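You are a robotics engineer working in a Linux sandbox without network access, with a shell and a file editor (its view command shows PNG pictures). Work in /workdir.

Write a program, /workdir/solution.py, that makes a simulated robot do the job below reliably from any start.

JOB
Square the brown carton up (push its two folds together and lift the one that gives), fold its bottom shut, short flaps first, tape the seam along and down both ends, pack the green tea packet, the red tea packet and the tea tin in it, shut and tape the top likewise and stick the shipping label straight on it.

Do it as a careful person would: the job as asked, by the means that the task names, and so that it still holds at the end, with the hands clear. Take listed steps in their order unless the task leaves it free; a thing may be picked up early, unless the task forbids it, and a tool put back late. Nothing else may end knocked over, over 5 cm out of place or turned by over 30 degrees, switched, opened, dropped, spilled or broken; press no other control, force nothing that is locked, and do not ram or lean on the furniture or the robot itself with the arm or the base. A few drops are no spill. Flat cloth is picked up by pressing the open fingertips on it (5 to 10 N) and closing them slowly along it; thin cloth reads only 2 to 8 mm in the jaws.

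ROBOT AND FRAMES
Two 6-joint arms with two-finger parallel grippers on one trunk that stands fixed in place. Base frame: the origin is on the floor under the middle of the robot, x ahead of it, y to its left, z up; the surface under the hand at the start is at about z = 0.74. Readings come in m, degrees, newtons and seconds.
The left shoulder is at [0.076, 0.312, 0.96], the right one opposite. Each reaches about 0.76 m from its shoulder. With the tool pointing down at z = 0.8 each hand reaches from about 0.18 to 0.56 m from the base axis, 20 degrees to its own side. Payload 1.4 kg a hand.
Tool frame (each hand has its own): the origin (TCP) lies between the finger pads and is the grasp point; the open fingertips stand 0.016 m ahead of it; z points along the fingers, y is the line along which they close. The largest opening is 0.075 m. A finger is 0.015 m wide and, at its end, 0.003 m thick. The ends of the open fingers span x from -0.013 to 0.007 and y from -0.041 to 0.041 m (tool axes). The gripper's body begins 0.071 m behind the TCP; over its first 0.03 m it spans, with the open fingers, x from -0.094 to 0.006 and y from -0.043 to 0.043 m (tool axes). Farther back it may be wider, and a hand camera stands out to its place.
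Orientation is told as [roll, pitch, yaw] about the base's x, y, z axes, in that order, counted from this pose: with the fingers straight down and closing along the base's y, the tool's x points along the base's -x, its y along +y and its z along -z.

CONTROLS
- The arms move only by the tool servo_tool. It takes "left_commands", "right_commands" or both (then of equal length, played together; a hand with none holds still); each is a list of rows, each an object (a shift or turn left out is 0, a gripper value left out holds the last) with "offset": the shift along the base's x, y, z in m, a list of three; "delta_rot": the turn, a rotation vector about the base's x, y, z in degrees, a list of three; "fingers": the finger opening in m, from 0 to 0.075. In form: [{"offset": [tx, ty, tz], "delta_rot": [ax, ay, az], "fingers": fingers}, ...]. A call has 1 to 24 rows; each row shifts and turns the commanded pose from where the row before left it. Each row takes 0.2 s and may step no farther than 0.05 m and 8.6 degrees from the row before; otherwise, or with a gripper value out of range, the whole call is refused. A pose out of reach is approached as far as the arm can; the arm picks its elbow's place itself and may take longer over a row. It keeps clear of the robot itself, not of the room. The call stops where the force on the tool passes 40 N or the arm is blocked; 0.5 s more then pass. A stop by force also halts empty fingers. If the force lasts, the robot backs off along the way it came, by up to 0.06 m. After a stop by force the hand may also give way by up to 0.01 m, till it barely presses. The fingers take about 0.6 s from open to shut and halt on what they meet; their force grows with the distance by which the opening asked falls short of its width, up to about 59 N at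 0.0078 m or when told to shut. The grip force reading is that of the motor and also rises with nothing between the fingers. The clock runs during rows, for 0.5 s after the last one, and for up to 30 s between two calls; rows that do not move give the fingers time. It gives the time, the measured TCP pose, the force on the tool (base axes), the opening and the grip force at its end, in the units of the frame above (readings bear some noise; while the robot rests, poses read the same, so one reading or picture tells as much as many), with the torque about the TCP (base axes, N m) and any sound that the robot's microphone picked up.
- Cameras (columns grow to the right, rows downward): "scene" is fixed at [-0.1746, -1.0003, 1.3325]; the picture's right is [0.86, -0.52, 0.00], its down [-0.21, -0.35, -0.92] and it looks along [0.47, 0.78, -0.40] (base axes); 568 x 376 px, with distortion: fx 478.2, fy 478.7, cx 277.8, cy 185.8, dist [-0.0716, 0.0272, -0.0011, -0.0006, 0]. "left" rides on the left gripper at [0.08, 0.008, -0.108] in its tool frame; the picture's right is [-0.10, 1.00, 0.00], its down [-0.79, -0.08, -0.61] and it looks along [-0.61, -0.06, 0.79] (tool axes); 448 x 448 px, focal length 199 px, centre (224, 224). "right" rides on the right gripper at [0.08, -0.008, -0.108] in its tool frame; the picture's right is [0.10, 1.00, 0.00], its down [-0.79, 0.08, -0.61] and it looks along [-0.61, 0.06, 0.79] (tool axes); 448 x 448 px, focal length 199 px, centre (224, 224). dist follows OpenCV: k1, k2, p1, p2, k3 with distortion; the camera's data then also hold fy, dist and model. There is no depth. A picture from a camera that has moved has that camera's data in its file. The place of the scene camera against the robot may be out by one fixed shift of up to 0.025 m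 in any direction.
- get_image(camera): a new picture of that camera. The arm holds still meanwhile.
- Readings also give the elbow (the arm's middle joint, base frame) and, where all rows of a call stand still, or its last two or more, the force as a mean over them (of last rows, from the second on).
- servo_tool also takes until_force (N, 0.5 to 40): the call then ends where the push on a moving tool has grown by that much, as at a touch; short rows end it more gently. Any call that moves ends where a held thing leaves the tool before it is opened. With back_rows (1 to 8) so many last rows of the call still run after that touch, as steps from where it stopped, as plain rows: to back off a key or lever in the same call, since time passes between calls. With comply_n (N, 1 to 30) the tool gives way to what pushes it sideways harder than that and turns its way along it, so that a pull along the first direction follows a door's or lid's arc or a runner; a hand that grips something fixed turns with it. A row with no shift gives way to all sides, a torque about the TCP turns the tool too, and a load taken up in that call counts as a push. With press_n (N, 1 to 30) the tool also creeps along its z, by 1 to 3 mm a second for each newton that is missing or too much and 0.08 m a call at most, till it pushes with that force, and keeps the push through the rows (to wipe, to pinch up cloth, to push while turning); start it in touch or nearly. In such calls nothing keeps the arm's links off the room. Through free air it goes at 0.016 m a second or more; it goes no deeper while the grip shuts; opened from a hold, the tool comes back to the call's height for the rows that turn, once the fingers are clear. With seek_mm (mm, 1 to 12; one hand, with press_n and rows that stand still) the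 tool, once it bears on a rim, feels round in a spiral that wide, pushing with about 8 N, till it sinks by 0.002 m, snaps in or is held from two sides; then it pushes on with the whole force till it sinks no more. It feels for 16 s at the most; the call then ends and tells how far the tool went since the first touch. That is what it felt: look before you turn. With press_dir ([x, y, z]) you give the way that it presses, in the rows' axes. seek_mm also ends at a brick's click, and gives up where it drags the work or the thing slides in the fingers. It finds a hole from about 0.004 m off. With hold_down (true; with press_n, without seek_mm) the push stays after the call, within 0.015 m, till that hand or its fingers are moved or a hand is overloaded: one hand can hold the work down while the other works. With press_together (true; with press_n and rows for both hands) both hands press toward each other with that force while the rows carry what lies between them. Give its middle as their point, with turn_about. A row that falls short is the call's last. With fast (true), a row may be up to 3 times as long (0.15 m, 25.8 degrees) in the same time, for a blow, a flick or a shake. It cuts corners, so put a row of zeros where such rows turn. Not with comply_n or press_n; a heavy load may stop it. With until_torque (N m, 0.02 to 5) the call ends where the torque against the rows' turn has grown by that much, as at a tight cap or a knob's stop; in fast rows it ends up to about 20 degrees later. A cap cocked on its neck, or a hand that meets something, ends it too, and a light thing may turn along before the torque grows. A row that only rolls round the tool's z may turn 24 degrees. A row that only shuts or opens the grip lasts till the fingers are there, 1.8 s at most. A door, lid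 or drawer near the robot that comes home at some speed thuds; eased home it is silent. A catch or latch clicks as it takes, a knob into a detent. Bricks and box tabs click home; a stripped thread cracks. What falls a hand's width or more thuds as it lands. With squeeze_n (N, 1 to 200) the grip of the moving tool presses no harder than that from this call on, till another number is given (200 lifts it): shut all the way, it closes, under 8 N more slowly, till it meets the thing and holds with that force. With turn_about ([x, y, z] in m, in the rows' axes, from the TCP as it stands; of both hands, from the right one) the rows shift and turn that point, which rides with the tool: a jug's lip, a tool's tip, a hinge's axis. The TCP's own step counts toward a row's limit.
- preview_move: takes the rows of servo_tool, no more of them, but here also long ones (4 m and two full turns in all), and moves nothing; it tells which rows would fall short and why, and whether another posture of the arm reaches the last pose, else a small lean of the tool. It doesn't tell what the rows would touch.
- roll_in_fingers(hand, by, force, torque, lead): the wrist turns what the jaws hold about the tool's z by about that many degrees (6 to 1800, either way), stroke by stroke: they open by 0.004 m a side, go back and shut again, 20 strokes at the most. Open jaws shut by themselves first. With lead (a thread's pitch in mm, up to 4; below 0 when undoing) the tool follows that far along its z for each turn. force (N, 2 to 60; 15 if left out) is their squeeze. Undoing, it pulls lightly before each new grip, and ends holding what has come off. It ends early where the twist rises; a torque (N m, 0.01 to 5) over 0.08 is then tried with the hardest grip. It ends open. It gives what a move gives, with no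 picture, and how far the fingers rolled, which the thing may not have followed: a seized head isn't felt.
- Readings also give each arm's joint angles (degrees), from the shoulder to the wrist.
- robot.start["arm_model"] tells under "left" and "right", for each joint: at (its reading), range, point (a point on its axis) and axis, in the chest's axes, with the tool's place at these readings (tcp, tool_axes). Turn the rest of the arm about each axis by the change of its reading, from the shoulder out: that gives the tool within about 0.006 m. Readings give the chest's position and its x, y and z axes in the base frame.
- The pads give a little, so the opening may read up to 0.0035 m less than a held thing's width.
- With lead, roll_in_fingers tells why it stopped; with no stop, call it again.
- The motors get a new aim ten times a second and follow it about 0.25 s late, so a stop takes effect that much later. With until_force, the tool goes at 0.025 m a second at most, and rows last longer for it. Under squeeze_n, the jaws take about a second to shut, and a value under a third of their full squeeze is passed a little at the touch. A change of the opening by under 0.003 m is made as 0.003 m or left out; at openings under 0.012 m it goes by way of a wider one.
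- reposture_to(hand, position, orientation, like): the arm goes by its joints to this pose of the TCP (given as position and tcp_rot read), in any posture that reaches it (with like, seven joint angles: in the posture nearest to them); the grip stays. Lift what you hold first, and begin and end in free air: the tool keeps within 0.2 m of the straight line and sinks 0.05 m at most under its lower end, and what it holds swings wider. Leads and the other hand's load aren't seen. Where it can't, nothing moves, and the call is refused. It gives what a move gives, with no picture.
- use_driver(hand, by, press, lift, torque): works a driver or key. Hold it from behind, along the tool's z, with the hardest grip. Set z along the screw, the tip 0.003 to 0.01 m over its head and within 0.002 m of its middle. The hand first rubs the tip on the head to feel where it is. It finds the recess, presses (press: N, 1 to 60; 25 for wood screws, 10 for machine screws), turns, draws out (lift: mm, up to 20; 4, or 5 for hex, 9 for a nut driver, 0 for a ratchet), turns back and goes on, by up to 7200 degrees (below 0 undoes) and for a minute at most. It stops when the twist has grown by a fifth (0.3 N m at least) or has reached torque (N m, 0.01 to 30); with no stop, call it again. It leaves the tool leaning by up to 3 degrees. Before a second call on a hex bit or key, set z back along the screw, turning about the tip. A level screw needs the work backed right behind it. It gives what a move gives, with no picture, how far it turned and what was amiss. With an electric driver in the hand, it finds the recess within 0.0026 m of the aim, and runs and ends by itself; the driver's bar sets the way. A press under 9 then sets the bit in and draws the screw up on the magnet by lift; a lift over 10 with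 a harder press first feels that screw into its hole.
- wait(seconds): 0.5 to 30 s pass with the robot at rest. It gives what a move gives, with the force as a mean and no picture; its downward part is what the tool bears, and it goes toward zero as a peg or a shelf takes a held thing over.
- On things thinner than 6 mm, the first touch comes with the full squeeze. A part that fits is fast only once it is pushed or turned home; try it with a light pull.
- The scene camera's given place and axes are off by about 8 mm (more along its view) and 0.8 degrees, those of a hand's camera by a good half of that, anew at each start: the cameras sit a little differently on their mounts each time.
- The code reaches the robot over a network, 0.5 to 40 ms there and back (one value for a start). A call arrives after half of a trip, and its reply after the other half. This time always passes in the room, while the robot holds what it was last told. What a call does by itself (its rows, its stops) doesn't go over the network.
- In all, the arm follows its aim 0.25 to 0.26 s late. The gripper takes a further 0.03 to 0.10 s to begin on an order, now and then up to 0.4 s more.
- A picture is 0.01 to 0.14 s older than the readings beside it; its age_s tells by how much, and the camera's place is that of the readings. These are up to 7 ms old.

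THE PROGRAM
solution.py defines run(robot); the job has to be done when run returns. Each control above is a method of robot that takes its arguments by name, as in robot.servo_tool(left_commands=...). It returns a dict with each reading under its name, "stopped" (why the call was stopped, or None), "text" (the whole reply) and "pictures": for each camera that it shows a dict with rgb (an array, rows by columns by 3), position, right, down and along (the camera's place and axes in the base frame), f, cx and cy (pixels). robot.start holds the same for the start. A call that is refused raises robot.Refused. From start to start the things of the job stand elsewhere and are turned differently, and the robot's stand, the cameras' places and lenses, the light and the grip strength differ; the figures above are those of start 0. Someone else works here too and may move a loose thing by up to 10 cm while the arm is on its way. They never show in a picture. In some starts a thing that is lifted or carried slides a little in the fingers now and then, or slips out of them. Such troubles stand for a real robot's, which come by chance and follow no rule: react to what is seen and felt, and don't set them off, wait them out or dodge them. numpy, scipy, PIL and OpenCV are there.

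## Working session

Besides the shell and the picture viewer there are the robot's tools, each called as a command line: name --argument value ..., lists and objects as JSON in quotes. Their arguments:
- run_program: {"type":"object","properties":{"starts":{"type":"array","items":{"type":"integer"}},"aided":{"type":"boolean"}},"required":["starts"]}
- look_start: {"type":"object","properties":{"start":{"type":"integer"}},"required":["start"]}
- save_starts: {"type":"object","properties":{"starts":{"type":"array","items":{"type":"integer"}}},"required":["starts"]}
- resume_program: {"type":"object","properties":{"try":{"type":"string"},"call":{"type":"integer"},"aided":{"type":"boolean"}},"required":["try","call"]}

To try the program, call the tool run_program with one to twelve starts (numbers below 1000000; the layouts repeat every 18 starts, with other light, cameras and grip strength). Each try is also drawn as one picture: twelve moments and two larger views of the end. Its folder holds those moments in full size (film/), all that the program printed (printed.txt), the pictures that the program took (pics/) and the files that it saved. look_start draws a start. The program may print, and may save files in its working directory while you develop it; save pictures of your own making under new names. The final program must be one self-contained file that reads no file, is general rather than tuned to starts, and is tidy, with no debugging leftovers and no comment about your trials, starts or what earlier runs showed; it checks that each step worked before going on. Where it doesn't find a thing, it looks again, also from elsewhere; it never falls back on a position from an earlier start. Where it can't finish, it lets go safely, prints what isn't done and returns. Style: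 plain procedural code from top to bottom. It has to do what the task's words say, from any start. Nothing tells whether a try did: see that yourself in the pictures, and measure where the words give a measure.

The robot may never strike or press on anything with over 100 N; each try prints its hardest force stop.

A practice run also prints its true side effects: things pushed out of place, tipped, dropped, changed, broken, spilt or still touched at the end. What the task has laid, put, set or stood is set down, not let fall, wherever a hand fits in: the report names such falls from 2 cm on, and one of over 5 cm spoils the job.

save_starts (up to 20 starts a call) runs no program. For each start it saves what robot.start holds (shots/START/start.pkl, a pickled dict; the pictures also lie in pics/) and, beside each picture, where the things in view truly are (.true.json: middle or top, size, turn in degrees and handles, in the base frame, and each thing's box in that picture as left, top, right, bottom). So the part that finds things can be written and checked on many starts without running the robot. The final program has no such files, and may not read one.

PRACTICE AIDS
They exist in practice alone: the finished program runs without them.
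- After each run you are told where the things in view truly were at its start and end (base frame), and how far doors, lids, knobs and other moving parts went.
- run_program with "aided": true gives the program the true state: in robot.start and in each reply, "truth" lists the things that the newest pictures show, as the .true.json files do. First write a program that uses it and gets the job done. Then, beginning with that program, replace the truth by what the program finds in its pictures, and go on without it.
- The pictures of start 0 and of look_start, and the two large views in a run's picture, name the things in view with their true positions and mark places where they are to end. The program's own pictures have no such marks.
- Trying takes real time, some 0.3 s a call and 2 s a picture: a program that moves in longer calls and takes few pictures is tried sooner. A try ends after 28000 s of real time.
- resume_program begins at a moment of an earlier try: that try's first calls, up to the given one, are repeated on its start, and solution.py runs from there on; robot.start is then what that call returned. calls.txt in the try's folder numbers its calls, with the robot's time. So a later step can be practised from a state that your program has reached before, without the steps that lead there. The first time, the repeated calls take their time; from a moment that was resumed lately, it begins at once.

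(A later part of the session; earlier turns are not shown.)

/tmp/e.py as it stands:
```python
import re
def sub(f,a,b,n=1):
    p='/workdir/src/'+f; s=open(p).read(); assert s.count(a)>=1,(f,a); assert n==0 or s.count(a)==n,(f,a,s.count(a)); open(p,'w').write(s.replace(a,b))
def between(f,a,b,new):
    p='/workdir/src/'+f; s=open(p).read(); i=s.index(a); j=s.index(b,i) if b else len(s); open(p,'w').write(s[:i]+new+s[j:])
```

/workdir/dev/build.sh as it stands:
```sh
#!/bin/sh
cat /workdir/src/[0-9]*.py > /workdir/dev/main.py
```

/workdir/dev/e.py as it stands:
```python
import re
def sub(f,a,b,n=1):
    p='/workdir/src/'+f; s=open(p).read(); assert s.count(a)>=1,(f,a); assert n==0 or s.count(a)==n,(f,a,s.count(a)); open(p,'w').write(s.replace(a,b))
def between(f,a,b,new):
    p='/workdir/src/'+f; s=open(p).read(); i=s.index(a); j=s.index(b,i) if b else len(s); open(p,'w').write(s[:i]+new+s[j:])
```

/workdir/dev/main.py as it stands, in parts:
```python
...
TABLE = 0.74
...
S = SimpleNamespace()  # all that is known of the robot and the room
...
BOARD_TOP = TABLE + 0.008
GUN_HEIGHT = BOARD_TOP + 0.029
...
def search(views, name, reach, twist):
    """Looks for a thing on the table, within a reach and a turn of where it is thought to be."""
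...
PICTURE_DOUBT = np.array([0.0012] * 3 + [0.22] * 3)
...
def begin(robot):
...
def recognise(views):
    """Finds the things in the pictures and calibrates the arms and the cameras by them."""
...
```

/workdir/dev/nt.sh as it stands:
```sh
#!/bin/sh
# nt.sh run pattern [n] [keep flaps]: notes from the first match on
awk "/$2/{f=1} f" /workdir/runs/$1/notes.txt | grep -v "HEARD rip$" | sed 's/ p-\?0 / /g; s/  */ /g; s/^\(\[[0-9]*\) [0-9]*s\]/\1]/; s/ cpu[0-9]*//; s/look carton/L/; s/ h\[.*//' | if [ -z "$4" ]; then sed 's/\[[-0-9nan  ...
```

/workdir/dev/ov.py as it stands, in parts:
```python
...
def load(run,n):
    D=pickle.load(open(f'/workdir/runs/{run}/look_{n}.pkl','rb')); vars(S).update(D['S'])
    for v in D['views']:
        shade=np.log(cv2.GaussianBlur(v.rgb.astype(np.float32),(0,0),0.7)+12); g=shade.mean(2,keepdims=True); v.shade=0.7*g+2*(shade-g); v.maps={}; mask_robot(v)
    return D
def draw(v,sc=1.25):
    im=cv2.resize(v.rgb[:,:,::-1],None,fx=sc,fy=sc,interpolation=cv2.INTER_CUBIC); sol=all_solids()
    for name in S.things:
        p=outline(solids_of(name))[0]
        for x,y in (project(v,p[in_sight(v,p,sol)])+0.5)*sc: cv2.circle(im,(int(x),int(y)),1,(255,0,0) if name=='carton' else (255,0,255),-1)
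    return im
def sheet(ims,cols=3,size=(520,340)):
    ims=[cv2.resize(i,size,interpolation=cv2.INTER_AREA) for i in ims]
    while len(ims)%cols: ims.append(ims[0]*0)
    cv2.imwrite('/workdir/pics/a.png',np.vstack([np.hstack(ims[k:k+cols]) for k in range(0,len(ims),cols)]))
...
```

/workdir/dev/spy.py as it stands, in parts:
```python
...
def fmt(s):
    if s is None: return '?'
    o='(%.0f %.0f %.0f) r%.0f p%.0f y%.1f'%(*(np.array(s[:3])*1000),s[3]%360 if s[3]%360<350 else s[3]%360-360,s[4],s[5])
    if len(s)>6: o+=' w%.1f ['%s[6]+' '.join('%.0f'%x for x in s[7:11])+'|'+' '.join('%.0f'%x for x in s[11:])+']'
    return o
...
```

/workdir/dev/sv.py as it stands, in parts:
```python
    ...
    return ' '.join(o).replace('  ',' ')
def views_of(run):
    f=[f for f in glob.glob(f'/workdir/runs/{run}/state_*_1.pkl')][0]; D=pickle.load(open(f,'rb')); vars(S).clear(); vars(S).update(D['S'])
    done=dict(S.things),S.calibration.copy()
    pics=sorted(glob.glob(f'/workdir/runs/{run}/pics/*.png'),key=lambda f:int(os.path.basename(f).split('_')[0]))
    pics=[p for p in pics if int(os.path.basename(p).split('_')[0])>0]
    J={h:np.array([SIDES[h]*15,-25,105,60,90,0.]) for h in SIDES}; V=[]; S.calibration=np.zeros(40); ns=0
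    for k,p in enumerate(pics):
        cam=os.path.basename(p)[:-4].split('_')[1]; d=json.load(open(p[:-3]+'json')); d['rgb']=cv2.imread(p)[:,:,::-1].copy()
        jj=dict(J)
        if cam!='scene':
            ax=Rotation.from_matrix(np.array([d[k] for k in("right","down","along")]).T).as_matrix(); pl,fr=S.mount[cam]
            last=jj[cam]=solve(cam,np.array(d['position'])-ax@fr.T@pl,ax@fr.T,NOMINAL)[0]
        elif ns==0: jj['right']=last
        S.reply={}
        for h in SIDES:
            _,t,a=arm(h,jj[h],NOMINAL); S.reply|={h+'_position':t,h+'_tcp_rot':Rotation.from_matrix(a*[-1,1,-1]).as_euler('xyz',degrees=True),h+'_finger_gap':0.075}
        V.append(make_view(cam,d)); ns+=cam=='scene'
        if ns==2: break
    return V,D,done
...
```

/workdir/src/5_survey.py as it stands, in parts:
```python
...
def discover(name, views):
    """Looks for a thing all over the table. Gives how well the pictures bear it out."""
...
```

View /workdir/pics/a.png

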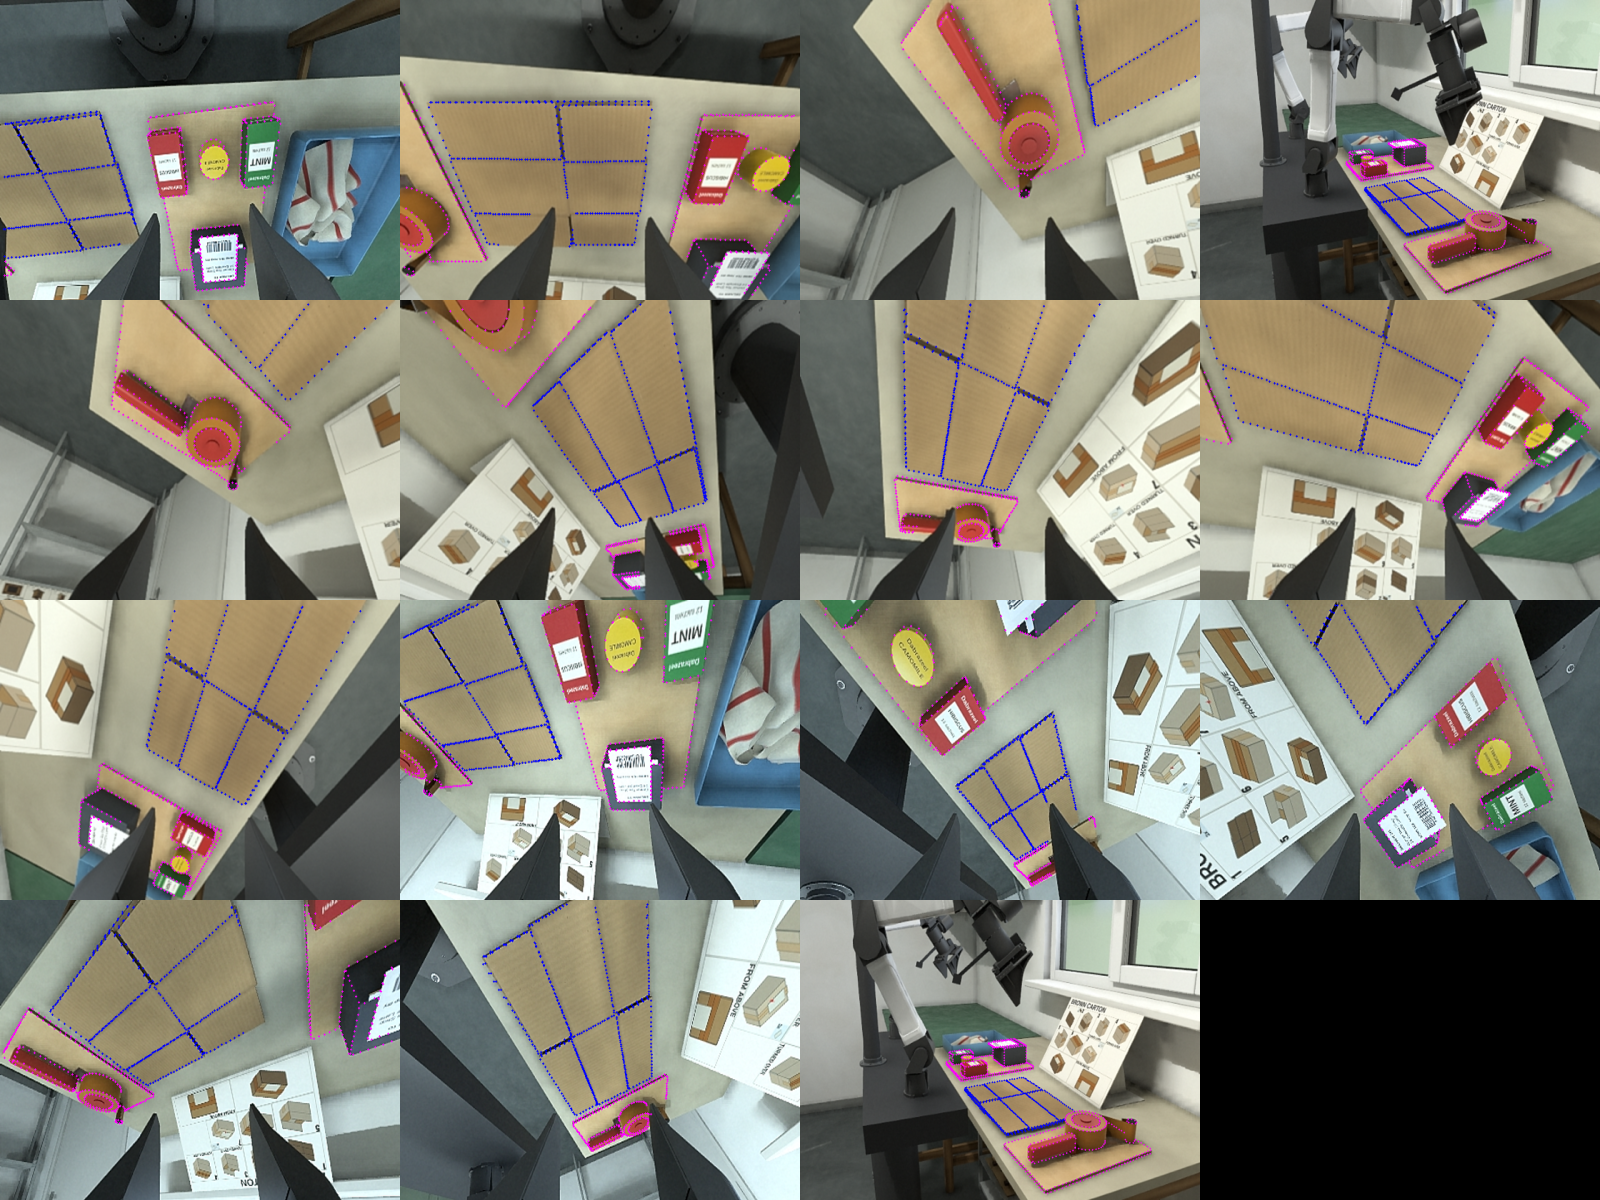

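```bash
cd /workdir && diff dev/main_064.py dev/main.py | grep -c '^[<>]'; cat src/3_vision.py
```

```text
45
# ---------------------------------------------------------------- pictures

def camera_pose(view, calibration):
    errors = calibration[SLOTS[view.camera]]
    if view.camera == "scene":
        return view.given[0] + errors[:3], turn(errors[3:]) @ view.given[1]
    _, tcp, axes = arm(view.camera, view.joints, errors)
    place, frame = S.mount[view.camera]
    return tcp + axes @ (place + errors[11:14]), axes @ turn(errors[14:]) @ frame


def place_camera(view):
    """Sets a picture's eye and axes from the calibration and the picture's own small error."""
    eye, axes = camera_pose(view, S.calibration)
    view.eye, view.axes = eye + view.error[:3], turn(view.error[3:]) @ axes


def camera_slopes(view):
    """How the camera's place and turn change with the calibration."""
    eye, axes = camera_pose(view, S.calibration)
    slopes = np.zeros((6, 40))
    for k in range(40)[SLOTS[view.camera]]:
        moved, turned = camera_pose(view, S.calibration + 1e-4 * np.eye(40)[k])
        slopes[:, k] = np.r_[moved - eye, turn_between(axes, turned)] / 1e-4
    return slopes


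def project(view, points):
    local = (points - view.eye) @ view.axes
    depth = np.maximum(local[..., 2], 0.01)
    x, y, lens = local[..., 0] / depth, local[..., 1] / depth, view.lens
    if lens.get("dist") is not None:
        k1, k2, p1, p2, k3 = lens["dist"]
        square = np.minimum(x * x + y * y, 2)
        scale = 1 + square * (k1 + square * (k2 + square * k3))
        x, y = (x * scale + 2 * p1 * x * y + p2 * (square + 2 * x * x), y * scale + p1 * (square + 2 * y * y) + 2 * p2 * x * y)
    return np.stack([lens["f"] * x + lens["cx"] - 0.5, lens.get("fy", lens["f"]) * y + lens["cy"] - 0.5], -1)


def pixel(image, places, *layer):
    x = np.clip(places[..., 0] + 0.5, 0, image.shape[1] - 1).astype(int)
    y = np.clip(places[..., 1] + 0.5, 0, image.shape[0] - 1).astype(int)
    return image[(y, x) + layer]


def mask_robot(view):
    """Marks the part of a picture that shows neither arm."""
    free = np.zeros(view.rgb.shape[:2], np.uint8)
    free[4:-4, 4:-4] = 1
    for hand, (joints, opening) in view.arms.items():
        if hand == view.camera:
            _, tcp, axes = arm(hand, joints)
            finger = np.array([(0.009, -0.002, 0.019), (0.009, 0.006, 0.019), (-0.011, -0.002, 0.019), (0.012, 0.026, -0.052),
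                               (0.012, 0.026, -0.07), (0.012, -0.002, -0.07), (-0.07, -0.002, -0.07)]) + opening / 2 * Y
            for side in (-1, 1):
                cv2.fillConvexPoly(free, cv2.convexHull(project(view, tcp + finger * [1, side, 1] @ axes.T).astype(np.int32)), 0)
            continue
        balls = arm_balls(hand, joints, opening)
        balls = np.vstack([balls[:len(hand_balls(0))], balls[-11:], [np.r_[FEET[hand] - k * Z, 0.05] for k in (-0.03, 0.02, 0.08)]])
        for ball, place in zip(balls, project(view, balls[:, :3])):
            depth = (ball[:3] - view.eye) @ view.axes[:, 2]
            if depth > 0.04:
                cv2.circle(free, (int(place[0]), int(place[1])), int(view.lens["f"] * (ball[3] + 0.006) / depth), 0, -1)
    view.free = free > 0


def make_view(camera, picture):
    rgb = picture["rgb"] if camera == "scene" else picture["rgb"][:290]
    shade = np.log(cv2.GaussianBlur(rgb.astype(np.float32), (0, 0), 0.7) + 12)
    grey = shade.mean(2, keepdims=True)
    axes = Rotation.from_matrix(np.array([picture[k] for k in ("right", "down", "along")]).T).as_matrix()
    view = SimpleNamespace(camera=camera, rgb=rgb, lens=picture, given=(np.array(picture["position"]), axes),
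                           shade=0.7 * grey + 2 * (shade - grey), error=np.zeros(6), maps={},
                           arms={hand: (read_joints(hand), S.reply[hand + "_finger_gap"]) for hand in SIDES})
    if camera != "scene":
        tcp, tool = reading(camera)
        place, frame = S.mount.setdefault(camera, (tool.T @ (view.given[0] - tcp), tool.T @ axes))
        view.joints = solve(camera, view.given[0] - axes @ frame.T @ place, axes @ frame.T, NOMINAL)[0]
    place_camera(view)
    mask_robot(view)
    return view


def snap(camera):
    return make_view(camera, S.robot.get_image(camera=camera)["pictures"][camera])


def in_field(hand, points):
    """Whether a hand's camera points at one of these points."""
    eye, axes = camera_pose(SimpleNamespace(camera=hand, joints=read_joints(hand)), S.calibration)
    x, y, z = ((points - eye) @ axes).T
    return np.any((np.abs(x) < 1.2 * z) & (y > -1.2 * z) & (y < 0.4 * z))


def ramp(value, low, high):
    return np.clip((value - low) / (high - low), 0, 1)


def colour_map(view, colour):
    """How well each pixel fits a colour, from 0 to 1."""
    if colour not in view.maps:
        hue, depth, light = cv2.split(cv2.cvtColor(cv2.blur(view.rgb.astype(np.float32) / 255, (3, 3)), cv2.COLOR_RGB2HSV))
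        if colour == "black":
            fits = ramp(light, 0.45, 0.3) * ramp(depth, 0.6, 0.45)
        elif colour == "white":
            fits = ramp(light, 0.45, 0.65) * ramp(depth, 0.25, 0.15)
        else:
            middle, width, least = {"card": (32, 12, 0.3), "tape": (30, 12, 0.6), "yellow": (53, 10, 0.42),
                                    "red": (0, 14, 0.35), "green": (130, 35, 0.3)}[colour]
            fits = ramp(np.abs(wrap(hue - middle)), width + 4, width - 4) * ramp(depth, least - 0.08, least + 0.08) * ramp(light, 0.1, 0.2)
        view.maps[colour] = fits.astype(np.float16)
    return view.maps[colour]


def edge_map(view, blur):
    """How near each pixel is to an edge, from 0 to 255, for eight directions of the edge."""
    if blur not in view.maps:
        across, down = (cv2.Sobel(view.shade, cv2.CV_32F, k, 1 - k, scale=0.25) for k in (1, 0))
        rise = [np.linalg.norm(swing(down, -across, 22.5 * k), axis=2).astype(np.float32) for k in range(8)]
        reach = np.ones((int(blur) // 2 * 2 + 1,) * 2, np.uint8)
        edges = [(255 * ramp(rise[k] - 2 * rise[k - 4], 0.03, 0.13)).astype(np.uint8) for k in range(8)]
        view.maps[blur] = np.dstack([cv2.GaussianBlur(cv2.dilate(edge, reach), (0, 0), blur / 2) for edge in edges])
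    return view.maps[blur]


def normals(view, points, directions):
    places = project(view, points)
    return places, unit((project(view, points + 0.001 * directions) - places)[..., ::-1] * [-1, 1] + 1e-9)


def edge_steps(view, places, normal, reach):
    """The picture's contrast along each normal, at every half pixel within reach."""
    steps = np.arange(-reach - 1, reach + 1.1, 0.5)
    line = places[:, None] + steps[:, None] * normal[:, None]
    shade = sum(cv2.remap(view.shade, (line + k * normal[:, None, ::-1] * [1, -1]).astype(np.float32), None,
                          cv2.INTER_LINEAR, borderMode=cv2.BORDER_REPLICATE) for k in (-1.5, 0, 1.5)) / 3
    return steps[2:-2], np.linalg.norm(shade[:, 4:] - shade[:, :-4], axis=2)


def match_edges(view, points, directions, reach):
    """The pixels from each point to the picture's edge, their weights, and pixels per m moved."""
    places, normal = normals(view, points, directions)
    steps, contrast = edge_steps(view, places, normal, reach + 1)
    before, middle, after = contrast[:, :-2], contrast[:, 1:-1], contrast[:, 2:]
    merit = (middle >= before) * (middle > after) * np.minimum(middle, 0.25) * np.exp(-1.4 * (steps[1:-1] / reach) ** 2)
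    best = np.arange(len(points)), merit.argmax(1)
    miss = steps[1:-1][best[1]] + np.clip((after - before)[best] / ((2 * middle - before - after)[best] + 1e-9), -1, 1) / 4
    weight = ramp(middle[best], 0.04, 0.12) * (merit[best] > 0) / (1 + (miss / (0.35 * reach)) ** 2)
    slopes = np.stack([((project(view, points + 1e-4 * axis) - places) * normal).sum(1) / 1e-4 for axis in EYE], 1)
    return miss, weight, slopes


def in_sight(view, points, solids):
    sight = pixel(view.free, project(view, points))
    sight[sight] = ~hidden(view.eye, points[sight], solids + ROBOT_BODY)
    return sight


# ---------------------------------------------------------------- finding things

def features(view, solids, blockers, most=120):
    """The edge points that a picture should show, and points inside the solids by colour."""
    points, directions = outline(solids)
    shown = np.flatnonzero(~hidden(view.eye, points, solids + blockers))
    shown = shown[::len(shown) // most + 1]
    patches = {}
    for s in solids:
        if s.colour:
            inner = s.centre + (rim(s.half, s.round)[:, :3] * 0.75) @ s.axes.T
            patches[s.colour] = np.vstack([patches.get(s.colour, inner[:0]), inner[~hidden(view.eye, inner, blockers + [b for b in solids if b.colour != s.colour])]])
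    return points[shown], directions[shown], {colour: p[::len(p) * 3 // most + 1] for colour, p in patches.items() if len(p)}


def evidence(view, feature, pivot, moves, blur):
    """How well a picture bears each move (shift and turn about a pivot) of the features out."""
    points, directions, patches = feature
    turns = np.swapaxes(turn(moves[:, 3:]), 1, 2).astype(np.float32)
    shifts = (pivot + moves[:, None, :3]).astype(np.float32)
    places, normal = normals(view, (points - pivot) @ turns + shifts, directions @ turns)
    direction = np.round(heading(normal) / 22.5 - 4).astype(int) % 8
    score = ((pixel(edge_map(view, blur), places, direction) / 255 - 0.25) * pixel(view.free, places)).sum(1) / max(len(points), 40)
    for colour, inner in patches.items():
        places = project(view, (inner - pivot) @ turns + shifts)
        score += ((pixel(colour_map(view, colour), places) - 0.45) * pixel(view.free, places)).sum(1) / max(len(inner), 15) / len(patches)
    return score


def anneal(score, moves, fine):
    """The best move: tries the given ones, then ever closer round the best of them."""
    random = np.random.default_rng(0)
    for blur, scale, keep in ((8, 4, 24), (6, 2, 12), (4, 1, 6), (2, 0.5, 3), (2, 0, 1)):
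        scores = np.concatenate([score(part, blur) for part in np.array_split(moves, len(moves) // 500 + 1)])
        best = moves[np.argsort(-scores)[:keep]]
        moves = np.vstack([best, np.repeat(best, 12 + 120 // keep, 0) + scale * fine * random.normal(size=(keep * (12 + 120 // keep), 6))])
    return best[0], scores.max()


def search(views, name, reach, twist):
    """Looks for a thing on the table, within a reach and a turn of where it is thought to be."""
    state = S.things[name]
    blockers = all_solids([name]) + ROBOT_BODY if np.max(reach) < 0.05 else []
    shown = [(view, features(view, solids_of(name), blockers)) for view in views]
    moves = np.random.default_rng(0).uniform(-1, 1, (int(300 + 12000 * np.max(reach)), 6)) * np.r_[reach * np.ones(2), 0, 0, 0, twist]
    moves[0] = 0
    move, score = anneal(lambda moves, blur: sum(evidence(view, feature, state[:3], moves, blur) for view, feature in shown),
                         moves, np.array([0.0025, 0.0025, 0, 0, 0, min(twist / 4, 2)]))
    state[:6] += move
    return score


def align(view, slack=0):
    """Turns and shifts a picture's camera till the known things fit; they may be off by `slack`."""
    view.error = np.zeros(6)
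    place_camera(view)
    slopes = camera_slopes(view)
    spread = slopes @ np.linalg.inv(S.information) @ slopes.T + np.diag(PICTURE_DOUBT ** 2 + [slack ** 2, slack ** 2, 0, 0, 0, 0])
    shown = [features(view, solids_of(name), all_solids([name]), 70) for name in S.things]
    moves = np.random.default_rng(0).multivariate_normal(np.zeros(6), spread, 1500)
    view.error = -anneal(lambda moves, blur: sum(evidence(view, feature, view.eye, moves, blur) for feature in shown),
                         moves, np.minimum(np.sqrt(np.diag(spread)) / 4, [0.0015] * 3 + [0.3] * 3))[0]
    place_camera(view)
    mask_robot(view)


PICTURE_DOUBT = np.array([0.0012] * 3 + [0.22] * 3)


def fit(views, doubts, reaches=(4, 3, 3, 2, 2), learn=False):
    """Fits things to the pictures' edges; `doubts` tells how far off each one's state may be.

    Gives for each thing the share of its edges that was found and how unsure its state stays.
    With `learn` the calibration keeps what the pictures tell about it."""
    free = [(name, k) for name, doubt in doubts.items() for k in np.flatnonzero(doubt)]
    first = 40 + len(free)
    size = first + 6 * len(views)
    calibration = S.calibration.copy()
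    for view in views:
        eye, axes = camera_pose(view, calibration)
        view.error = np.r_[view.eye - eye, turn_between(axes, view.axes)]
    offset = np.r_[np.zeros(first), np.concatenate([view.error for view in views])]
    slopes = [camera_slopes(view) for view in views]
    for reach in reaches:
        doubt = [[doubts[name][k] for name, k in free]]
        for view in views:
            stray = np.sqrt(1 + np.mean((view.error / PICTURE_DOUBT) ** 2) / 2)
            doubt.append(PICTURE_DOUBT * (0.1 if view.camera == "scene" else stray))
        normal = np.diag(np.r_[np.zeros(40), np.concatenate(doubt) ** -2.0])
        normal[:40, :40] = S.information
        pull = -normal @ offset
        solids, found = all_solids(), {}
        for view in views:
            place_camera(view)
        for name in doubts:
            points, directions = outline(solids_of(name))
            columns = [40 + i for i, (owner, _) in enumerate(free) if owner == name]
            motion = np.zeros((len(points), 3, len(columns)))
            for i, k in enumerate(np.flatnonzero(doubts[name])):
                nudged = S.things[name] + 1e-4 * np.eye(len(S.things[name]))[k]
                motion[:, :, i] = (outline(solids_of(name, nudged))[0] - points) / 1e-4
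            weights = [np.zeros(5)]
            for i, view in enumerate(views):
                sight = in_sight(view, points, solids)
                if sight.any():
                    miss, weight, slope = match_edges(view, points[sight], directions[sight], reach)
                    camera = -np.hstack([slope, np.radians(np.cross(points[sight] - view.eye, slope))])
                    rows = np.hstack([camera @ slopes[i], np.einsum("ni,nik->nk", slope, motion[sight]), camera])
                    used = np.r_[0:40, columns, first + 6 * i:first + 6 * i + 6].astype(int)
                    normal[np.ix_(used, used)] += rows.T @ (weight[:, None] * rows)
                    pull[used] += rows.T @ (weight * miss)
                    weights.append(weight)
            found[name] = np.concatenate(weights).mean()
        step = np.linalg.solve(normal, pull)
        offset += step
        S.calibration = calibration + offset[:40]
        for (name, k), change in zip(free, step[40:]):
            S.things[name][k] += change
        for view, error in zip(views, offset[first:].reshape(-1, 6)):
            view.error = error
    for view in views:
        place_camera(view)
    spread = np.linalg.inv(normal)
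    unsure = {name: np.zeros(len(doubt)) for name, doubt in doubts.items()}
    for i, (name, k) in enumerate(free):
        unsure[name][k] = np.sqrt(spread[40 + i, 40 + i])
    if learn:
        S.information = np.linalg.inv(spread[:40, :40] + np.diag((0.02 * CALIBRATION_DOUBT) ** 2))
    else:
        S.calibration = calibration
    return found, unsure


def calibrate_mount(hand, views):
    """Finds how a hand's camera sits from the edges of its own fingers."""
    lines = np.array([[(7, 2.6, 16), (8.5, 6.4, -12.1)], [(8.5, 6.4, -12.1), (9.8, 22.5, -53.5)], [(-7.2, 0, 13.3), (-33.1, 0, -24.4)]]) / 1000
    share = np.linspace(0.1, 0.9, 16)[:, None, None]
    finger = (lines[:, 0] + share * (lines[:, 1] - lines[:, 0])).reshape(-1, 3) + views[0].arms[hand][1] / 2 * Y
    points = np.vstack([finger, finger * [1, -1, 1]])
    directions = np.tile(unit(lines[:, 1] - lines[:, 0]), (32, 1)) * np.repeat([[1, 1, 1], [1, -1, 1]], 48, 0)
    slots = slice(SLOTS[hand].start + 11, SLOTS[hand].stop)
    errors, prior = np.zeros(6), np.diag(CALIBRATION_DOUBT[slots] ** -2)
    for reach in (40, 15, 4, 3, 2, 2):
        eye, axes = S.mount[hand][0] + errors[:3], turn(errors[3:]) @ S.mount[hand][1]
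        views = [SimpleNamespace(shade=view.shade, lens=view.lens, eye=eye, axes=axes) for view in views]
        matches = [match_edges(view, points, directions, reach) for view in views]
        rows = -np.hstack([matches[0][2], np.radians(np.cross(points - eye, matches[0][2]))])
        if reach > 4:
            contrast = np.mean([np.minimum(edge_steps(view, *normals(view, points, directions), reach)[1], 0.4) for view in views], 0)
            shifts = np.random.default_rng(0).normal(size=(6000, 3)) * reach * 0.00016
            steps = np.clip(2 * (shifts @ rows[:, :3].T + reach) + 0.5, 0, 4 * reach).astype(int)
            errors[:3] += shifts[cv2.blur(contrast, (9, 1))[np.arange(len(points)), steps].mean(1).argmax()]
        else:
            normal = prior + np.mean([rows.T @ (weight[:, None] * rows) for _, weight, _ in matches], 0)
            errors += np.linalg.solve(normal, np.mean([rows.T @ (weight * miss) for miss, weight, _ in matches], 0) - prior @ errors)
    S.calibration[slots] = errors
    S.information[slots, slots] = np.linalg.inv(np.linalg.inv(normal) + np.diag([0.0006 ** 2] * 3 + [0.2 ** 2] * 3))
```

save_starts --starts '[52]'

```text
shots/52: start.pkl, pics/000_scene.true.json, pics/000_right.true.json, pics/000_left.true.json
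```

```bash
cd /workdir && cat > dev/sv2.py <<'EOF'
"""offline survey of a run without a state file"""
import sys; sys.path.insert(0,'/workdir/dev')
from sv import *
run=sys.argv[1]; n=run.split('start')[1]
st=pickle.load(open(f'/workdir/shots/{n}/start.pkl','rb')); begin(SimpleNamespace(start=st))
print(S.mount['left'][0],S.mount['right'][0])
dst=f'/workdir/runs/{run}/state_9999.0_0_1.pkl'; pickle.dump(dict(S={a:b for a,b in vars(S).items() if a not in('robot','reply')}),open(dst,'wb'))
V,D,done=views_of(run); os.remove(dst)
f=recognise(V); print({k:float(round(v,2)) for k,v in f.items()}); print(spy.fmt(S.things['carton']),'stray',' '.join('%.0f'%np.sqrt(np.mean((v.error/PICTURE_DOUBT)**2)) for v in V))
print(S.calibration[11:17],S.calibration[28:34])
ov.sheet([ov.draw(v) for v in V],4,(400,260))
EOF
python dev/sv2.py 064_start52
```

```text
[ 0.0796  0.0084 -0.1069] [ 0.0796 -0.0092 -0.1081]
{'carton': 0.45, 'feeder': 0.67, 'red tea packet': 0.64, 'tape gun': 0.67, 'green tea packet': 0.72, 'tea tin': 0.61, 'tea board': 0.76, 'gun board': 0.8}
(388 -203 746) r90 p0 y93.5 w2.0 [0 0 0 0|0 0 0 0] stray 1 0 0 0 0 0 0 1 0 1 1 1 0 1 0
[ 0.0018 -0.003   0.0009  0.1924 -0.3351 -0.0363] [0.0031 0.0004 0.0036 0.4344 0.0764 0.0377]
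```

```bash
cd /workdir && cat runs/064_start52/pics/007_right.json; echo; python - <<'EOF'
import pickle
st=pickle.load(open('/workdir/shots/52/start.pkl','rb'))
print({k:(v if k!='rgb' else (v.shape,v.dtype)) for k,v in st['pictures']['right'].items()})
import cv2,numpy as np
for c in ('right','scene'):
    a=cv2.imread(f'/workdir/runs/064_start52/pics/000_{c}.png')[:,:,::-1]; print(np.abs(a.astype(int)-st['pictures'][c]['rgb']).mean())
EOF
cat runs/064_start52/pics/000_right.json; ls runs/064_start52/pics/*.png | sed 's/.*\///; s/.png//' | tr '\n' ' '; head -50 runs/064_start52/log.txt | cut -c1-140 | grep -v " pic " | cut -c1-12,40-140 | head -30
```

```text
{"position": [0.2432, -0.4494, 1.0895], "right": [0.4149, 0.9098, -0.0097], "down": [0.4123, -0.1786, 0.8933], "along": [0.811, -0.3747, -0.4493], "f": 198.6, "cx": 224.0, "cy": 224.0, "age_s": 0.047}
{'position': array([ 0.2401, -0.1076,  1.0729]), 'right': array([-0.1056,  0.9943,  0.0094]), 'down': array([0.785 , 0.0775, 0.6147]), 'along': array([ 0.6105,  0.0723, -0.7887]), 'f': 198.6, 'cx': 224.0, 'cy': 224.0, 'age_s': 0.05, 'rgb': ((448, 448, 3), dtype('uint8'))}
0.0015146683673469387
0.0005571995804614923
{"position": [0.2401, -0.1076, 1.0729], "right": [-0.1056, 0.9943, 0.0094], "down": [0.785, 0.0775, 0.6147], "along": [0.6105, 0.0723, -0.7887], "f": 198.6, "cx": 224.0, "cy": 224.0, "age_s": 0.05}000_left 000_right 000_scene 001_left 002_right 007_right 008_scene 011_right 016_right 021_right 025_right 029_right 034_left 038_left 043_left 047_left 051_left 054_scene 055_left 057_right 061_right 062_scene 065_right 070_right 075_right 079_right 082_right 087_left 091_left 096_left 099_left 103_left 105_scene 106_left 108_right 112_right 113_scene 116_right 120_right 125_right 128_right 132_right 136_left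 140_left 144_left 148_left 151_left 153_scene 154_scene [0 0s] ## ==
[3 3s] surve 2  0]/1 F=[2 0 2] g75 (399 -201 746) r90 p-0 y93.5 w2.0 [0 0 0 -0|0 0 0 nan]
[4 7s] vey/tow r e=[ 0  0 -1]/0 F=[ 4 -2  1] g75 (399 -201 746) r90 p0 y93.4 w2.0 [nan 0 nan -0|nan 0 nan nan]
[5 8s] surve1 746) r90 p0 y93.4 w2.0 [nan 0 nan -0|nan 0 nan nan]
[8 11s] vey/low r e=[-1 -1  0]/0 F=[-3 -1 -2] g75 (399 -201 746) r90 p-0 y93.5 w2.0 [0 0 nan -0|nan 0 nan nan]
[9 12s] surv01 746) r90 p-0 y93.5 w2.0 [0 0 nan -0|nan 0 nan nan]
[11 17s] veyllow r e=[ 0 -2 -1]/2 F=[2 0 1] g75 (399 -201 746) r90 p-0 y93.5 w2.0 [0 0 0 -0|nan 0 nan nan]
[12 18s] veyllow r e=[1 0 0]/0 F=[3 0 2] g75 (399 -201 746) r90 p-0 y93.5 w2.0 [0 0 0 -0|nan 0 nan nan]
[13 19s] sur201 746) r90 p-0 y93.5 w2.0 [0 0 0 -0|nan 0 nan nan]
[15 24s] veyllow r e=[-11 -18  -4]/16 F=[-3 -2 -2] g75 (399 -201 746) r90 p-0 y93.5 w2.0 [0 0 0 -0|0 0 0 nan]
[16 26s] veyllow r e=[-1 -1  0]/0 F=[-2 -3 -3] g75 (399 -201 746) r90 p-0 y93.5 w2.0 [0 0 0 -0|0 0 0 nan]
[17 27s] sur201 746) r90 p-0 y93.5 w2.0 [0 0 0 -0|0 0 0 nan]
[19 32s] veyllow r e=[ 0  1 -1]/0 F=[ 0  0 -1] g75 (399 -201 746) r90 p-0 y93.5 w2.0 [0 0 0 -0|0 0 0 nan]
[20 33s] sur201 746) r90 p-0 y93.5 w2.0 [0 0 0 -0|0 0 0 nan]
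[22 37s] veyllow r e=[ 0 -1  0]/0 F=[-3 -3 -2] g75 (399 -201 746) r90 p0 y93.4 w2.0 [0 0 0 nan|0 0 0 nan]
[23 38s] sur201 746) r90 p0 y93.4 w2.0 [0 0 0 nan|0 0 0 nan]
[25 44s] sur1  1 -1]/0 F=[1 1 2] g75 (399 -201 746) r90 p0 y93.4 w2.0 [nan 0 nan -0|nan 0 nan nan]
[26 46s] veyllow l e=[-1  0  1]/0 F=[-4  1 -3] g75 (399 -201 746) r90 p-0 y93.4 w2.0 [nan 0 nan -0|nan nan nan na
[27 47s] sur201 746) r90 p-0 y93.4 w2.0 [nan 0 nan -0|nan nan nan nan]
[29 52s] veyllow l e=[-1  2  0]/1 F=[-2  2 -1] g75 (399 -201 746) r90 p-0 y93.5 w2.0 [0 0 0 -0|nan nan 0 nan]
[30 53s] sur201 746) r90 p-0 y93.5 w2.0 [0 0 0 -0|nan nan 0 nan]
[32 58s] veyllow l e=[-48 -11  -7]/62 F=[1 0 2] g75 (399 -201 746) r90 p-0 y93.4 w2.0 [nan 0 0 -0|nan nan 0 nan]
[33 62s] veyllow l e=[ 0 -1  1]/0 F=[-2  0  0] g75 (399 -201 746) r90 p-0 y93.4 w2.0 [nan 0 0 -0|nan nan 0 nan]
[34 63s] sur201 746) r90 p-0 y93.4 w2.0 [nan 0 0 -0|nan nan 0 nan]
[36 67s] veyllow l e=[ 0 -1  1]/0 F=[ 0  1 -1] g75 (399 -201 746) r90 p-0 y93.5 w2.0 [0 0 0 -0|0 nan 0 nan]
[37 68s] sur201 746) r90 p-0 y93.5 w2.0 [0 0 0 -0|0 nan 0 nan]
[39 71s] veyllow l e=[0 0 1]/0 F=[-5  5 -4] g75 (399 -201 746) r90 p-0 y93.5 w2.0 [0 0 0 -0|0 nan 0 nan]
[40 72s] sur201 746) r90 p-0 y93.5 w2.0 [0 0 0 -0|0 nan 0 nan]
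[42 77s] sur 0 0]/0 F=[1 0 3] g75 (399 -201 746) r90 p0 y93.4 w2.0 [nan 0 nan -0|nan 0 nan nan]
[43 77s] ## ings: the carton was not found.
```

```bash
cd /workdir && python - <<'EOF'
s=open('/workdir/dev/sv.py').read()
s=s.replace("def views_of(run):","def views_of(run,skip=0):").replace("    J={h:","    pics=pics[15*skip:]\n    J={h:")
open('/workdir/dev/sv.py','w').write(s)
s=open('/workdir/dev/sv2.py').read()
s=s.replace("views_of(run)","views_of(run,int(sys.argv[2]))").replace("state_9999.0_0_1","state_9999.{sys.argv[2]}_0_1")
s=s.replace("f=recognise(V)","""f0=M.fit
def f1(*a,**k):
    r=f0(*a,**k); print('  fit',{k[:5]:float(round(v,2)) for k,v in r[0].items()},spy.fmt(S.things['carton'])[:30] if 'carton' in S.things else ''); return r
M.fit=f1
f=recognise(V)""")
open('/workdir/dev/sv2.py','w').write(s)
EOF
python dev/sv2.py 064_start52 1;  python dev/sv2.py 064_start52 2; diff dev/main_064.py dev/main.py | grep '^[<>]' | cut -c1-60 | head -50 | grep -v "moment\|on_edge"
```

```text
[ 0.0796  0.0084 -0.1069] [ 0.0796 -0.0092 -0.1081]
  fit {'carto': 0.44, 'feede': 0.69, 'red t': 0.53} (386 -203 746) r90 p0 y93.1 w2
  fit {'carto': 0.28, 'feede': 0.69, 'red t': 0.69, 'tape ': 0.66, 'green': 0.75, 'tea t': 0.63, 'tea b': 0.74, 'gun b': 0.8} (407 -539 746) r90 p0 y4.6 w2.
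  fit {'carto': 0.44, 'feede': 0.68, 'red t': 0.67, 'tape ': 0.68, 'green': 0.73, 'tea t': 0.61, 'tea b': 0.76, 'gun b': 0.81} (389 -202 746) r90 p0 y93.3 w2
{'carton': 0.44, 'feeder': 0.68, 'red tea packet': 0.67, 'tape gun': 0.68, 'green tea packet': 0.73, 'tea tin': 0.61, 'tea board': 0.76, 'gun board': 0.81}
(389 -202 746) r90 p0 y93.3 w2.0 [0 0 0 0|0 0 0 0] stray 1 0 0 0 0 0 0 1 1 1 1 1 0 1 0
[ 0.0019 -0.0028  0.0012  0.2365 -0.3156 -0.0239] [0.0031 0.0005 0.0037 0.5022 0.0795 0.0361]
[ 0.0796  0.0084 -0.1069] [ 0.0796 -0.0092 -0.1081]
  fit {'carto': 0.45, 'feede': 0.68, 'red t': 0.53} (385 -203 746) r90 p0 y93.1 w2
  fit {'carto': 0.28, 'feede': 0.7, 'red t': 0.7, 'tape ': 0.66, 'green': 0.76, 'tea t': 0.63, 'tea b': 0.75, 'gun b': 0.82} (407 -539 746) r90 p0 y4.8 w2.
  fit {'carto': 0.29, 'feede': 0.71, 'red t': 0.72, 'tape ': 0.63, 'green': 0.76, 'tea t': 0.62, 'tea b': 0.78, 'gun b': 0.81} (440 -536 746) r90 p0 y5.2 w2.
{'carton': 0.29, 'feeder': 0.71, 'red tea packet': 0.72, 'tape gun': 0.63, 'green tea packet': 0.76, 'tea tin': 0.62, 'tea board': 0.78, 'gun board': 0.81}
(440 -536 746) r90 p0 y5.2 w2.0 [0 0 0 0|0 0 0 0] stray 1 0 1 0 0 0 0 0 0 0 0 0 0 0 0
[ 0.0017 -0.003   0.0009  0.2603 -0.2147  0.0129] [0.0024 0.0004 0.0038 0.4854 0.3467 0.0311]
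<     for step in ("sideways", "up"):
>     for step in ("sideways", "up", "up"):
<                 ways = [0.05 * unit(Z * rise - reading(han
>                 ways = [0.05 * unit(Z * rise - reading(han
<                 best = np.argmax(freedom(hand, joints, roo
>                 best = np.argmax(np.minimum(freedom(hand, 
< def spanning(rise):
<     """Each finger of the open right hand is on a short fl
> def spanning(ahead, rise, push=0):
>     """Each finger of the open right hand is on a short fl
<     return Aim(centre + 0.022 * across + (SHORT_HINGE + ri
>     return Aim(centre + ahead * across + (SHORT_HINGE + ri
<     The left ones slide onto their flap's face as it goes 
>     Drawn back, their tips are on the flap's face, out of 
<     back = np.interp(angle, [42, 78], [0, 0.04]) * (hand =
<     edge = centre + LONG_HINGE * Z + side * (0.078 * along
<     force = np.interp(angle, [0, 15, 35], [1, 2, 0]) * sid
>     edge = centre + LONG_HINGE * Z + side * (0.078 * along
>     force = np.interp(angle, [0, 15, 35], [1, 2, 0]) * sid
<     return Aim(edge + rise * Z + axes @ [-0.008, 0, max(0.
>     return Aim(edge + rise * Z + axes @ [-0.008, 0, 0.016 
<     """Folds the near long flap while the right hand keeps
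>     """Folds the near long flap while the right hand keeps
> 
>     In between, the right hand holds the near flap while t
<         above, down = (spanning(0.12), spanning(-0.005)) i
>         ahead, holding, stepped_back = 0.022 * (far < 15),
>         above = spanning(ahead, 0.12)
>         down = spanning(ahead, -0.005, 3) if far < 15 else
>                   + [(stepped_back, right) for right in (s
<                    for angle, rise in ((70, 0.001), (53, 0
>                    for angle, rise in ((70, 0.003), (53, 0
```

```bash
cd /workdir && python - <<'EOF'
import sys; sys.path.insert(0,'/workdir/dev')
from e import *
between('5_survey.py','def discover(','def recognise(','''def discover(name, views):
    """Looks for a thing where it was found before and all over the table. Gives how well the pictures bear it out."""
    tried = [(search(views, name, 0.012, 6), S.things[name])] if name in S.things else []
    if name == "carton":
        S.things[name] = np.r_[0.47, -0.2, TABLE + 0.006, 90, 0, 90, 2, np.zeros(8)]
    else:
        S.things[name] = np.array([0.47, -0.2, GUN_HEIGHT if name == "tape gun" else BOARD_TOP, 0, 0, 0])
    search(views, name, np.array([0.3, 0.55]), {"carton": 45, "tea tin": 0, "tape gun": 180, "feeder": 180}.get(name, 90))
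    score, S.things[name] = max(tried + [(search(views, name, 0.012, 6), S.things[name])], key=lambda pair: pair[0])
    return score / len(views)


''')
EOF
sh dev/build.sh; python dev/sv2.py 064_start52 2 | tail -5 | cut -c1-200; sh dev/nt.sh 064_start38 'step 3' 30; awk '/step 3/{f=1} f' runs/064_start38/log.txt | grep -v " pic \|##" | cut -c1-215 | sed 's/\[[-0-9nan ]*|[-0-9nan ]*\]//; s/ g0//g; s/^\(\[[0-9]*\) [0-9]*s\] [^ ]*\//\1] /' | head -34
```

```text
  fit {'carto': 0.44, 'feede': 0.69, 'red t': 0.65, 'tape ': 0.67, 'green': 0.72, 'tea t': 0.62, 'tea b': 0.76, 'gun b': 0.81} (388 -202 746) r90 p0 y93.4 w2
  fit {'carto': 0.44, 'feede': 0.68, 'red t': 0.64, 'tape ': 0.67, 'green': 0.72, 'tea t': 0.63, 'tea b': 0.77, 'gun b': 0.81} (389 -202 746) r90 p0 y93.4 w2
{'carton': 0.44, 'feeder': 0.68, 'red tea packet': 0.64, 'tape gun': 0.67, 'green tea packet': 0.72, 'tea tin': 0.63, 'tea board': 0.77, 'gun board': 0.81}
(389 -202 746) r90 p0 y93.4 w2.0 [0 0 0 0|0 0 0 0] stray 1 0 0 0 0 0 0 1 0 1 1 1 1 1 0
[ 0.002  -0.0026  0.0013  0.2547 -0.3646 -0.0405] [0.0031 0.0003 0.0037 0.4467 0.1036 0.0349]
[171] === step 3 turn its bottom up
[174] L 0.6 sr 0.50 (433 -182 818) r90 y93.4 w93.1  TRUE (432 -177 818) r90 y94.4 w93.1 
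[180] L 0.5 slr 0.48 (434 -183 818) r90 y93.7 w93.2  TRUE (432 -177 818) r90 y94.5 w93.1 
[187] swung (441 -100 818) r90 y91.9 w80.8 
[194] L 0.5 slr 0.44 (443 -105 817) r90 y91.0 w80.1  TRUE (441 -100 818) r90 y91.9 w80.8 
[200] L 0.5 slr 0.47 (445 -106 817) r90 y91.5 w80.4  TRUE (441 -100 818) r90 y91.9 w80.8 
[207] swung (443 -90 896) r116 p19 y104.1 w63.6 
[214] L 0.5 slr 0.50 (455 -83 817) r90 y93.9 w78.4  TRUE (453 -77 817) r90 y94.8 w78.2 
[220] L 0.5 slr 0.49 (455 -82 817) r90 y93.8 w78.5  TRUE (453 -77 817) r90 y94.8 w78.2 
[227] swung (444 -70 818) r90 y92.5 w80.8 
[234] L 0.5 slr 0.47 (446 -76 817) r90 y91.5 w80.3  TRUE (444 -70 818) r90 y92.4 w80.8 
[240] L 0.4 slr 0.50 (446 -76 817) r90 y91.4 w80.7  TRUE (444 -70 818) r90 y92.4 w80.8 
[247] swung (405 -95 891) r182 p1 y94.1 w86.8 
[254] L 0.5 slr 0.42 (410 -100 865) r180 y93.1 w85.1  TRUE (406 -96 866) r180 y94.3 w86.7 
[258] L 0.5 slr 0.49 (409 -101 865) r180 y93.3 w86.8  TRUE (406 -96 866) r180 y94.3 w86.7 
[259] === step 4 fold the short bottom flaps
[265] L 0.5 slr 0.51 (409 -102 865) r180 y93.5 w86.7  TRUE (406 -96 866) r180 y94.3 w86.7 
[286] L 0.8 slr 0.49 (410 -103 865) r180 y93.6 w87.5  TRUE (407 -97 866) r180 y94.5 w87.4 
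[287] === step 5 fold the long bottom flaps
[293] L 0.6 slr 0.50 (410 -103 865) r180 y93.8 w87.8  TRUE (407 -97 866) r180 y94.5 w87.4 
[311] L inf slr 0.13 (420 -63 865) r180 y97.1 w86.6  TRUE (408 -76 881) r180 p9 y95.5 w87.4 
[314] L inf slrr 0.16 (416 -75 865) r180 y96.6 w88.6  TRUE (408 -76 881) r180 p9 y95.5 w87.4 
[318] L inf slrrl 0.16 (416 -79 865) r180 y96.3 w87.4  TRUE (376 -79 866) r180 y99.9 w87.4 
[318] PRINT Could not fold the long bottom flaps: the carton was not found.
[322] L 0.6 slr 0.48 (381 -83 865) r180 y99.2 w87.5  TRUE (376 -79 866) r180 y99.9 w87.4 
[326] L 0.6 slr 0.48 (381 -83 865) r180 y99.2 w87.6  TRUE (376 -79 866) r180 y99.9 w87.4 
[332] L 0.5 slr 0.49 (380 -84 865) r180 y99.0 w87.8  TRUE (376 -79 866) r180 y99.9 w87.4 
[345] L 0.5 slr 0.47 (423 -100 865) r180 y90.8 w90.3  TRUE (420 -94 866) r180 y91.7 w90.1 
[351] L 0.6 slr 0.47 (424 -100 865) r180 y91.0 w90.6  TRUE (420 -94 866) r180 y91.7 w90.1 
[367] L inf slr 0.16 (426 -78 865) r180 y93.7 w88.5  TRUE (422 -75 879) r179 p7 y94.4 w87.4 
[172] wait (432 -177 818) r90 p-0 y94.4 w93.1 
[175] follow l e=[ 0  2 -1]/1 F=[0 0 2] (432 -177 818) r90 p0 y94.5 w93.1 
[176] follow r e=[ 0 -3 -1]/0 F=[0 0 2] (432 -177 818) r90 p0 y94.5 w93.1 
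[177] wait (432 -177 818) r90 p0 y94.5 w93.1 
[181] move l e=[ 0  3 -4]/1 F=[ 0 -1  4] r e=[-3  1 -2]/1 F=[ 0 -1  3] (432 -177 818) r90 p0 y94.5 w93.1 
[182] move l e=[0 0 0]/1 F=[0 0 3] r e=[1 1 1]/1 F=[ 0 -1  0] (432 -177 818) r90 p0 y94.5 w93.1 
[183] move l e=[ 1 -1  2]/1 F=[-1  2  2] r e=[2 0 1]/0 F=[-1  0 -1] (432 -177 818) r90 p0 y94.5 w93.1 
[184] move l e=[ 0  1 -1]/0 F=[ 0  0 -4] r e=[-1  1  0]/1 F=[-1  1 -1] (432 -177 818) r90 p0 y94.5 w93.1 
[185] move l e=[-2 -5  4]/2 F=[-3  9  3] r e=[0 0 1]/1 F=[ 2 -8 -3] (437 -177 819) r90 p0 y95.1 w90.4 
[186] move l e=[ -1 -12  13]/4 F=[-4  1 -1] r e=[-2  9  7]/3 F=[-4  0 -1] (441 -100 818) r90 p-0 y91.9 w80.8 
[187] wait (441 -100 818) r90 p-0 y91.9 w80.8 
[188] move l e=[ -3 -10   2]/1 F=[0 0 1] r e=[-3 10  3]/1 F=[0 0 2] (441 -100 818) r90 p-0 y91.9 w80.8 
[189] move l e=[-2 -1 -8]/3 F=[ 4 -2 -1] r e=[ 2 -4 -6]/3 F=[-3  1 -1] (441 -100 818) r90 p-0 y91.9 w80.8 
[190] move l e=[-2  0 -5]/3 F=[ 3 -1  2] r e=[ 0 -5 -6]/3 F=[4 0 2] (441 -100 818) r90 p-0 y91.9 w80.8 
[191] wait (441 -100 818) r90 p-0 y91.9 w80.8 
[195] follow l e=[-2  2 -1]/1 F=[0 0 3] (441 -100 818) r90 p-0 y91.9 w80.8 
[196] follow r e=[-2 -1 -1]/1 F=[ 2 -2  0] (441 -100 818) r90 p-0 y91.9 w80.8 
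[197] wait (441 -100 818) r90 p-0 y91.9 w80.8 
[201] move l e=[-8  5 -6]/2 F=[0 0 2] r e=[-8  0 -6]/3 F=[ 0 -1  1] (441 -100 818) r90 p-0 y91.9 w80.8 
[202] move l e=[ 4 -2  4]/1 F=[-2  2  3] r e=[ 5 -1  4]/1 F=[0 1 0] (441 -100 818) r90 p-0 y91.9 w80.8 
[203] move l e=[ 4 -1  3]/1 F=[0 1 2] r e=[2 0 0]/1 F=[-1  0  1] (441 -100 818) r90 p-0 y91.9 w80.8 
[204] move l e=[-2 -1 -2]/1 F=[-1  1  0] r e=[ 0 -1 -1]/0 F=[-1  0 -1] (441 -100 818) r90 p-0 y91.9 w80.8 
[205] move l e=[ 1 -5  3]/2 F=[-4 10  4] r e=[ 1 -1  0]/1 F=[ 2 -7  0] (445 -101 818) r90 p0 y93.0 w81.1 
[206] move l e=[ -3 -11  10]/4 F=[-4  2 -1] r e=[-4  9  6]/3 F=[-4 -1 -2] (444 -90 896) r117 p19 y104.2 w63.6 
[207] wait (443 -90 896) r116 p19 y104.1 w63.6 
[208] move l e=[-2 -9  1]/1 F=[0 1 2] r e=[-2 10  2]/1 F=[ 0 -1  1] (453 -84 868) r100 p18 y98.9 w64.1 
[209] move l e=[-1  1 -7]/2 F=[ 0  0 -2] r e=[ 1 -1 -2]/2 F=[-4  1  0] (453 -77 817) r90 p-0 y94.8 w78.2 
[210] move l e=[ 0  1 -7]/2 F=[ 2 -1  1] r e=[ 3 -2 -3]/2 F=[2 0 2] (453 -77 817) r90 p0 y94.8 w78.2 
[211] wait (453 -77 817) r90 p0 y94.8 w78.2 
[215] follow l e=[-1  1 -1]/1 F=[1 0 2] (453 -77 817) r90 p0 y94.8 w78.2 
[216] follow r e=[-1 -2  0]/0 F=[-2  0  1] (453 -77 817) r90 p0 y94.8 w78.2 
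[217] wait (453 -77 817) r90 p0 y94.8 w78.2 
[221] move l e=[-4  3 -3]/1 F=[0 0 2] r e=[-5  1  0]/1 F=[ 0 -2  2] (453 -77 817) r90 p-0 y94.8 w78.2 
[222] move l e=[1 0 2]/1 F=[-2  1  2] r e=[ 1 -1  1]/1 F=[-1  0  0] (453 -77 817) r90 p-0 y94.8 w78.2 
```

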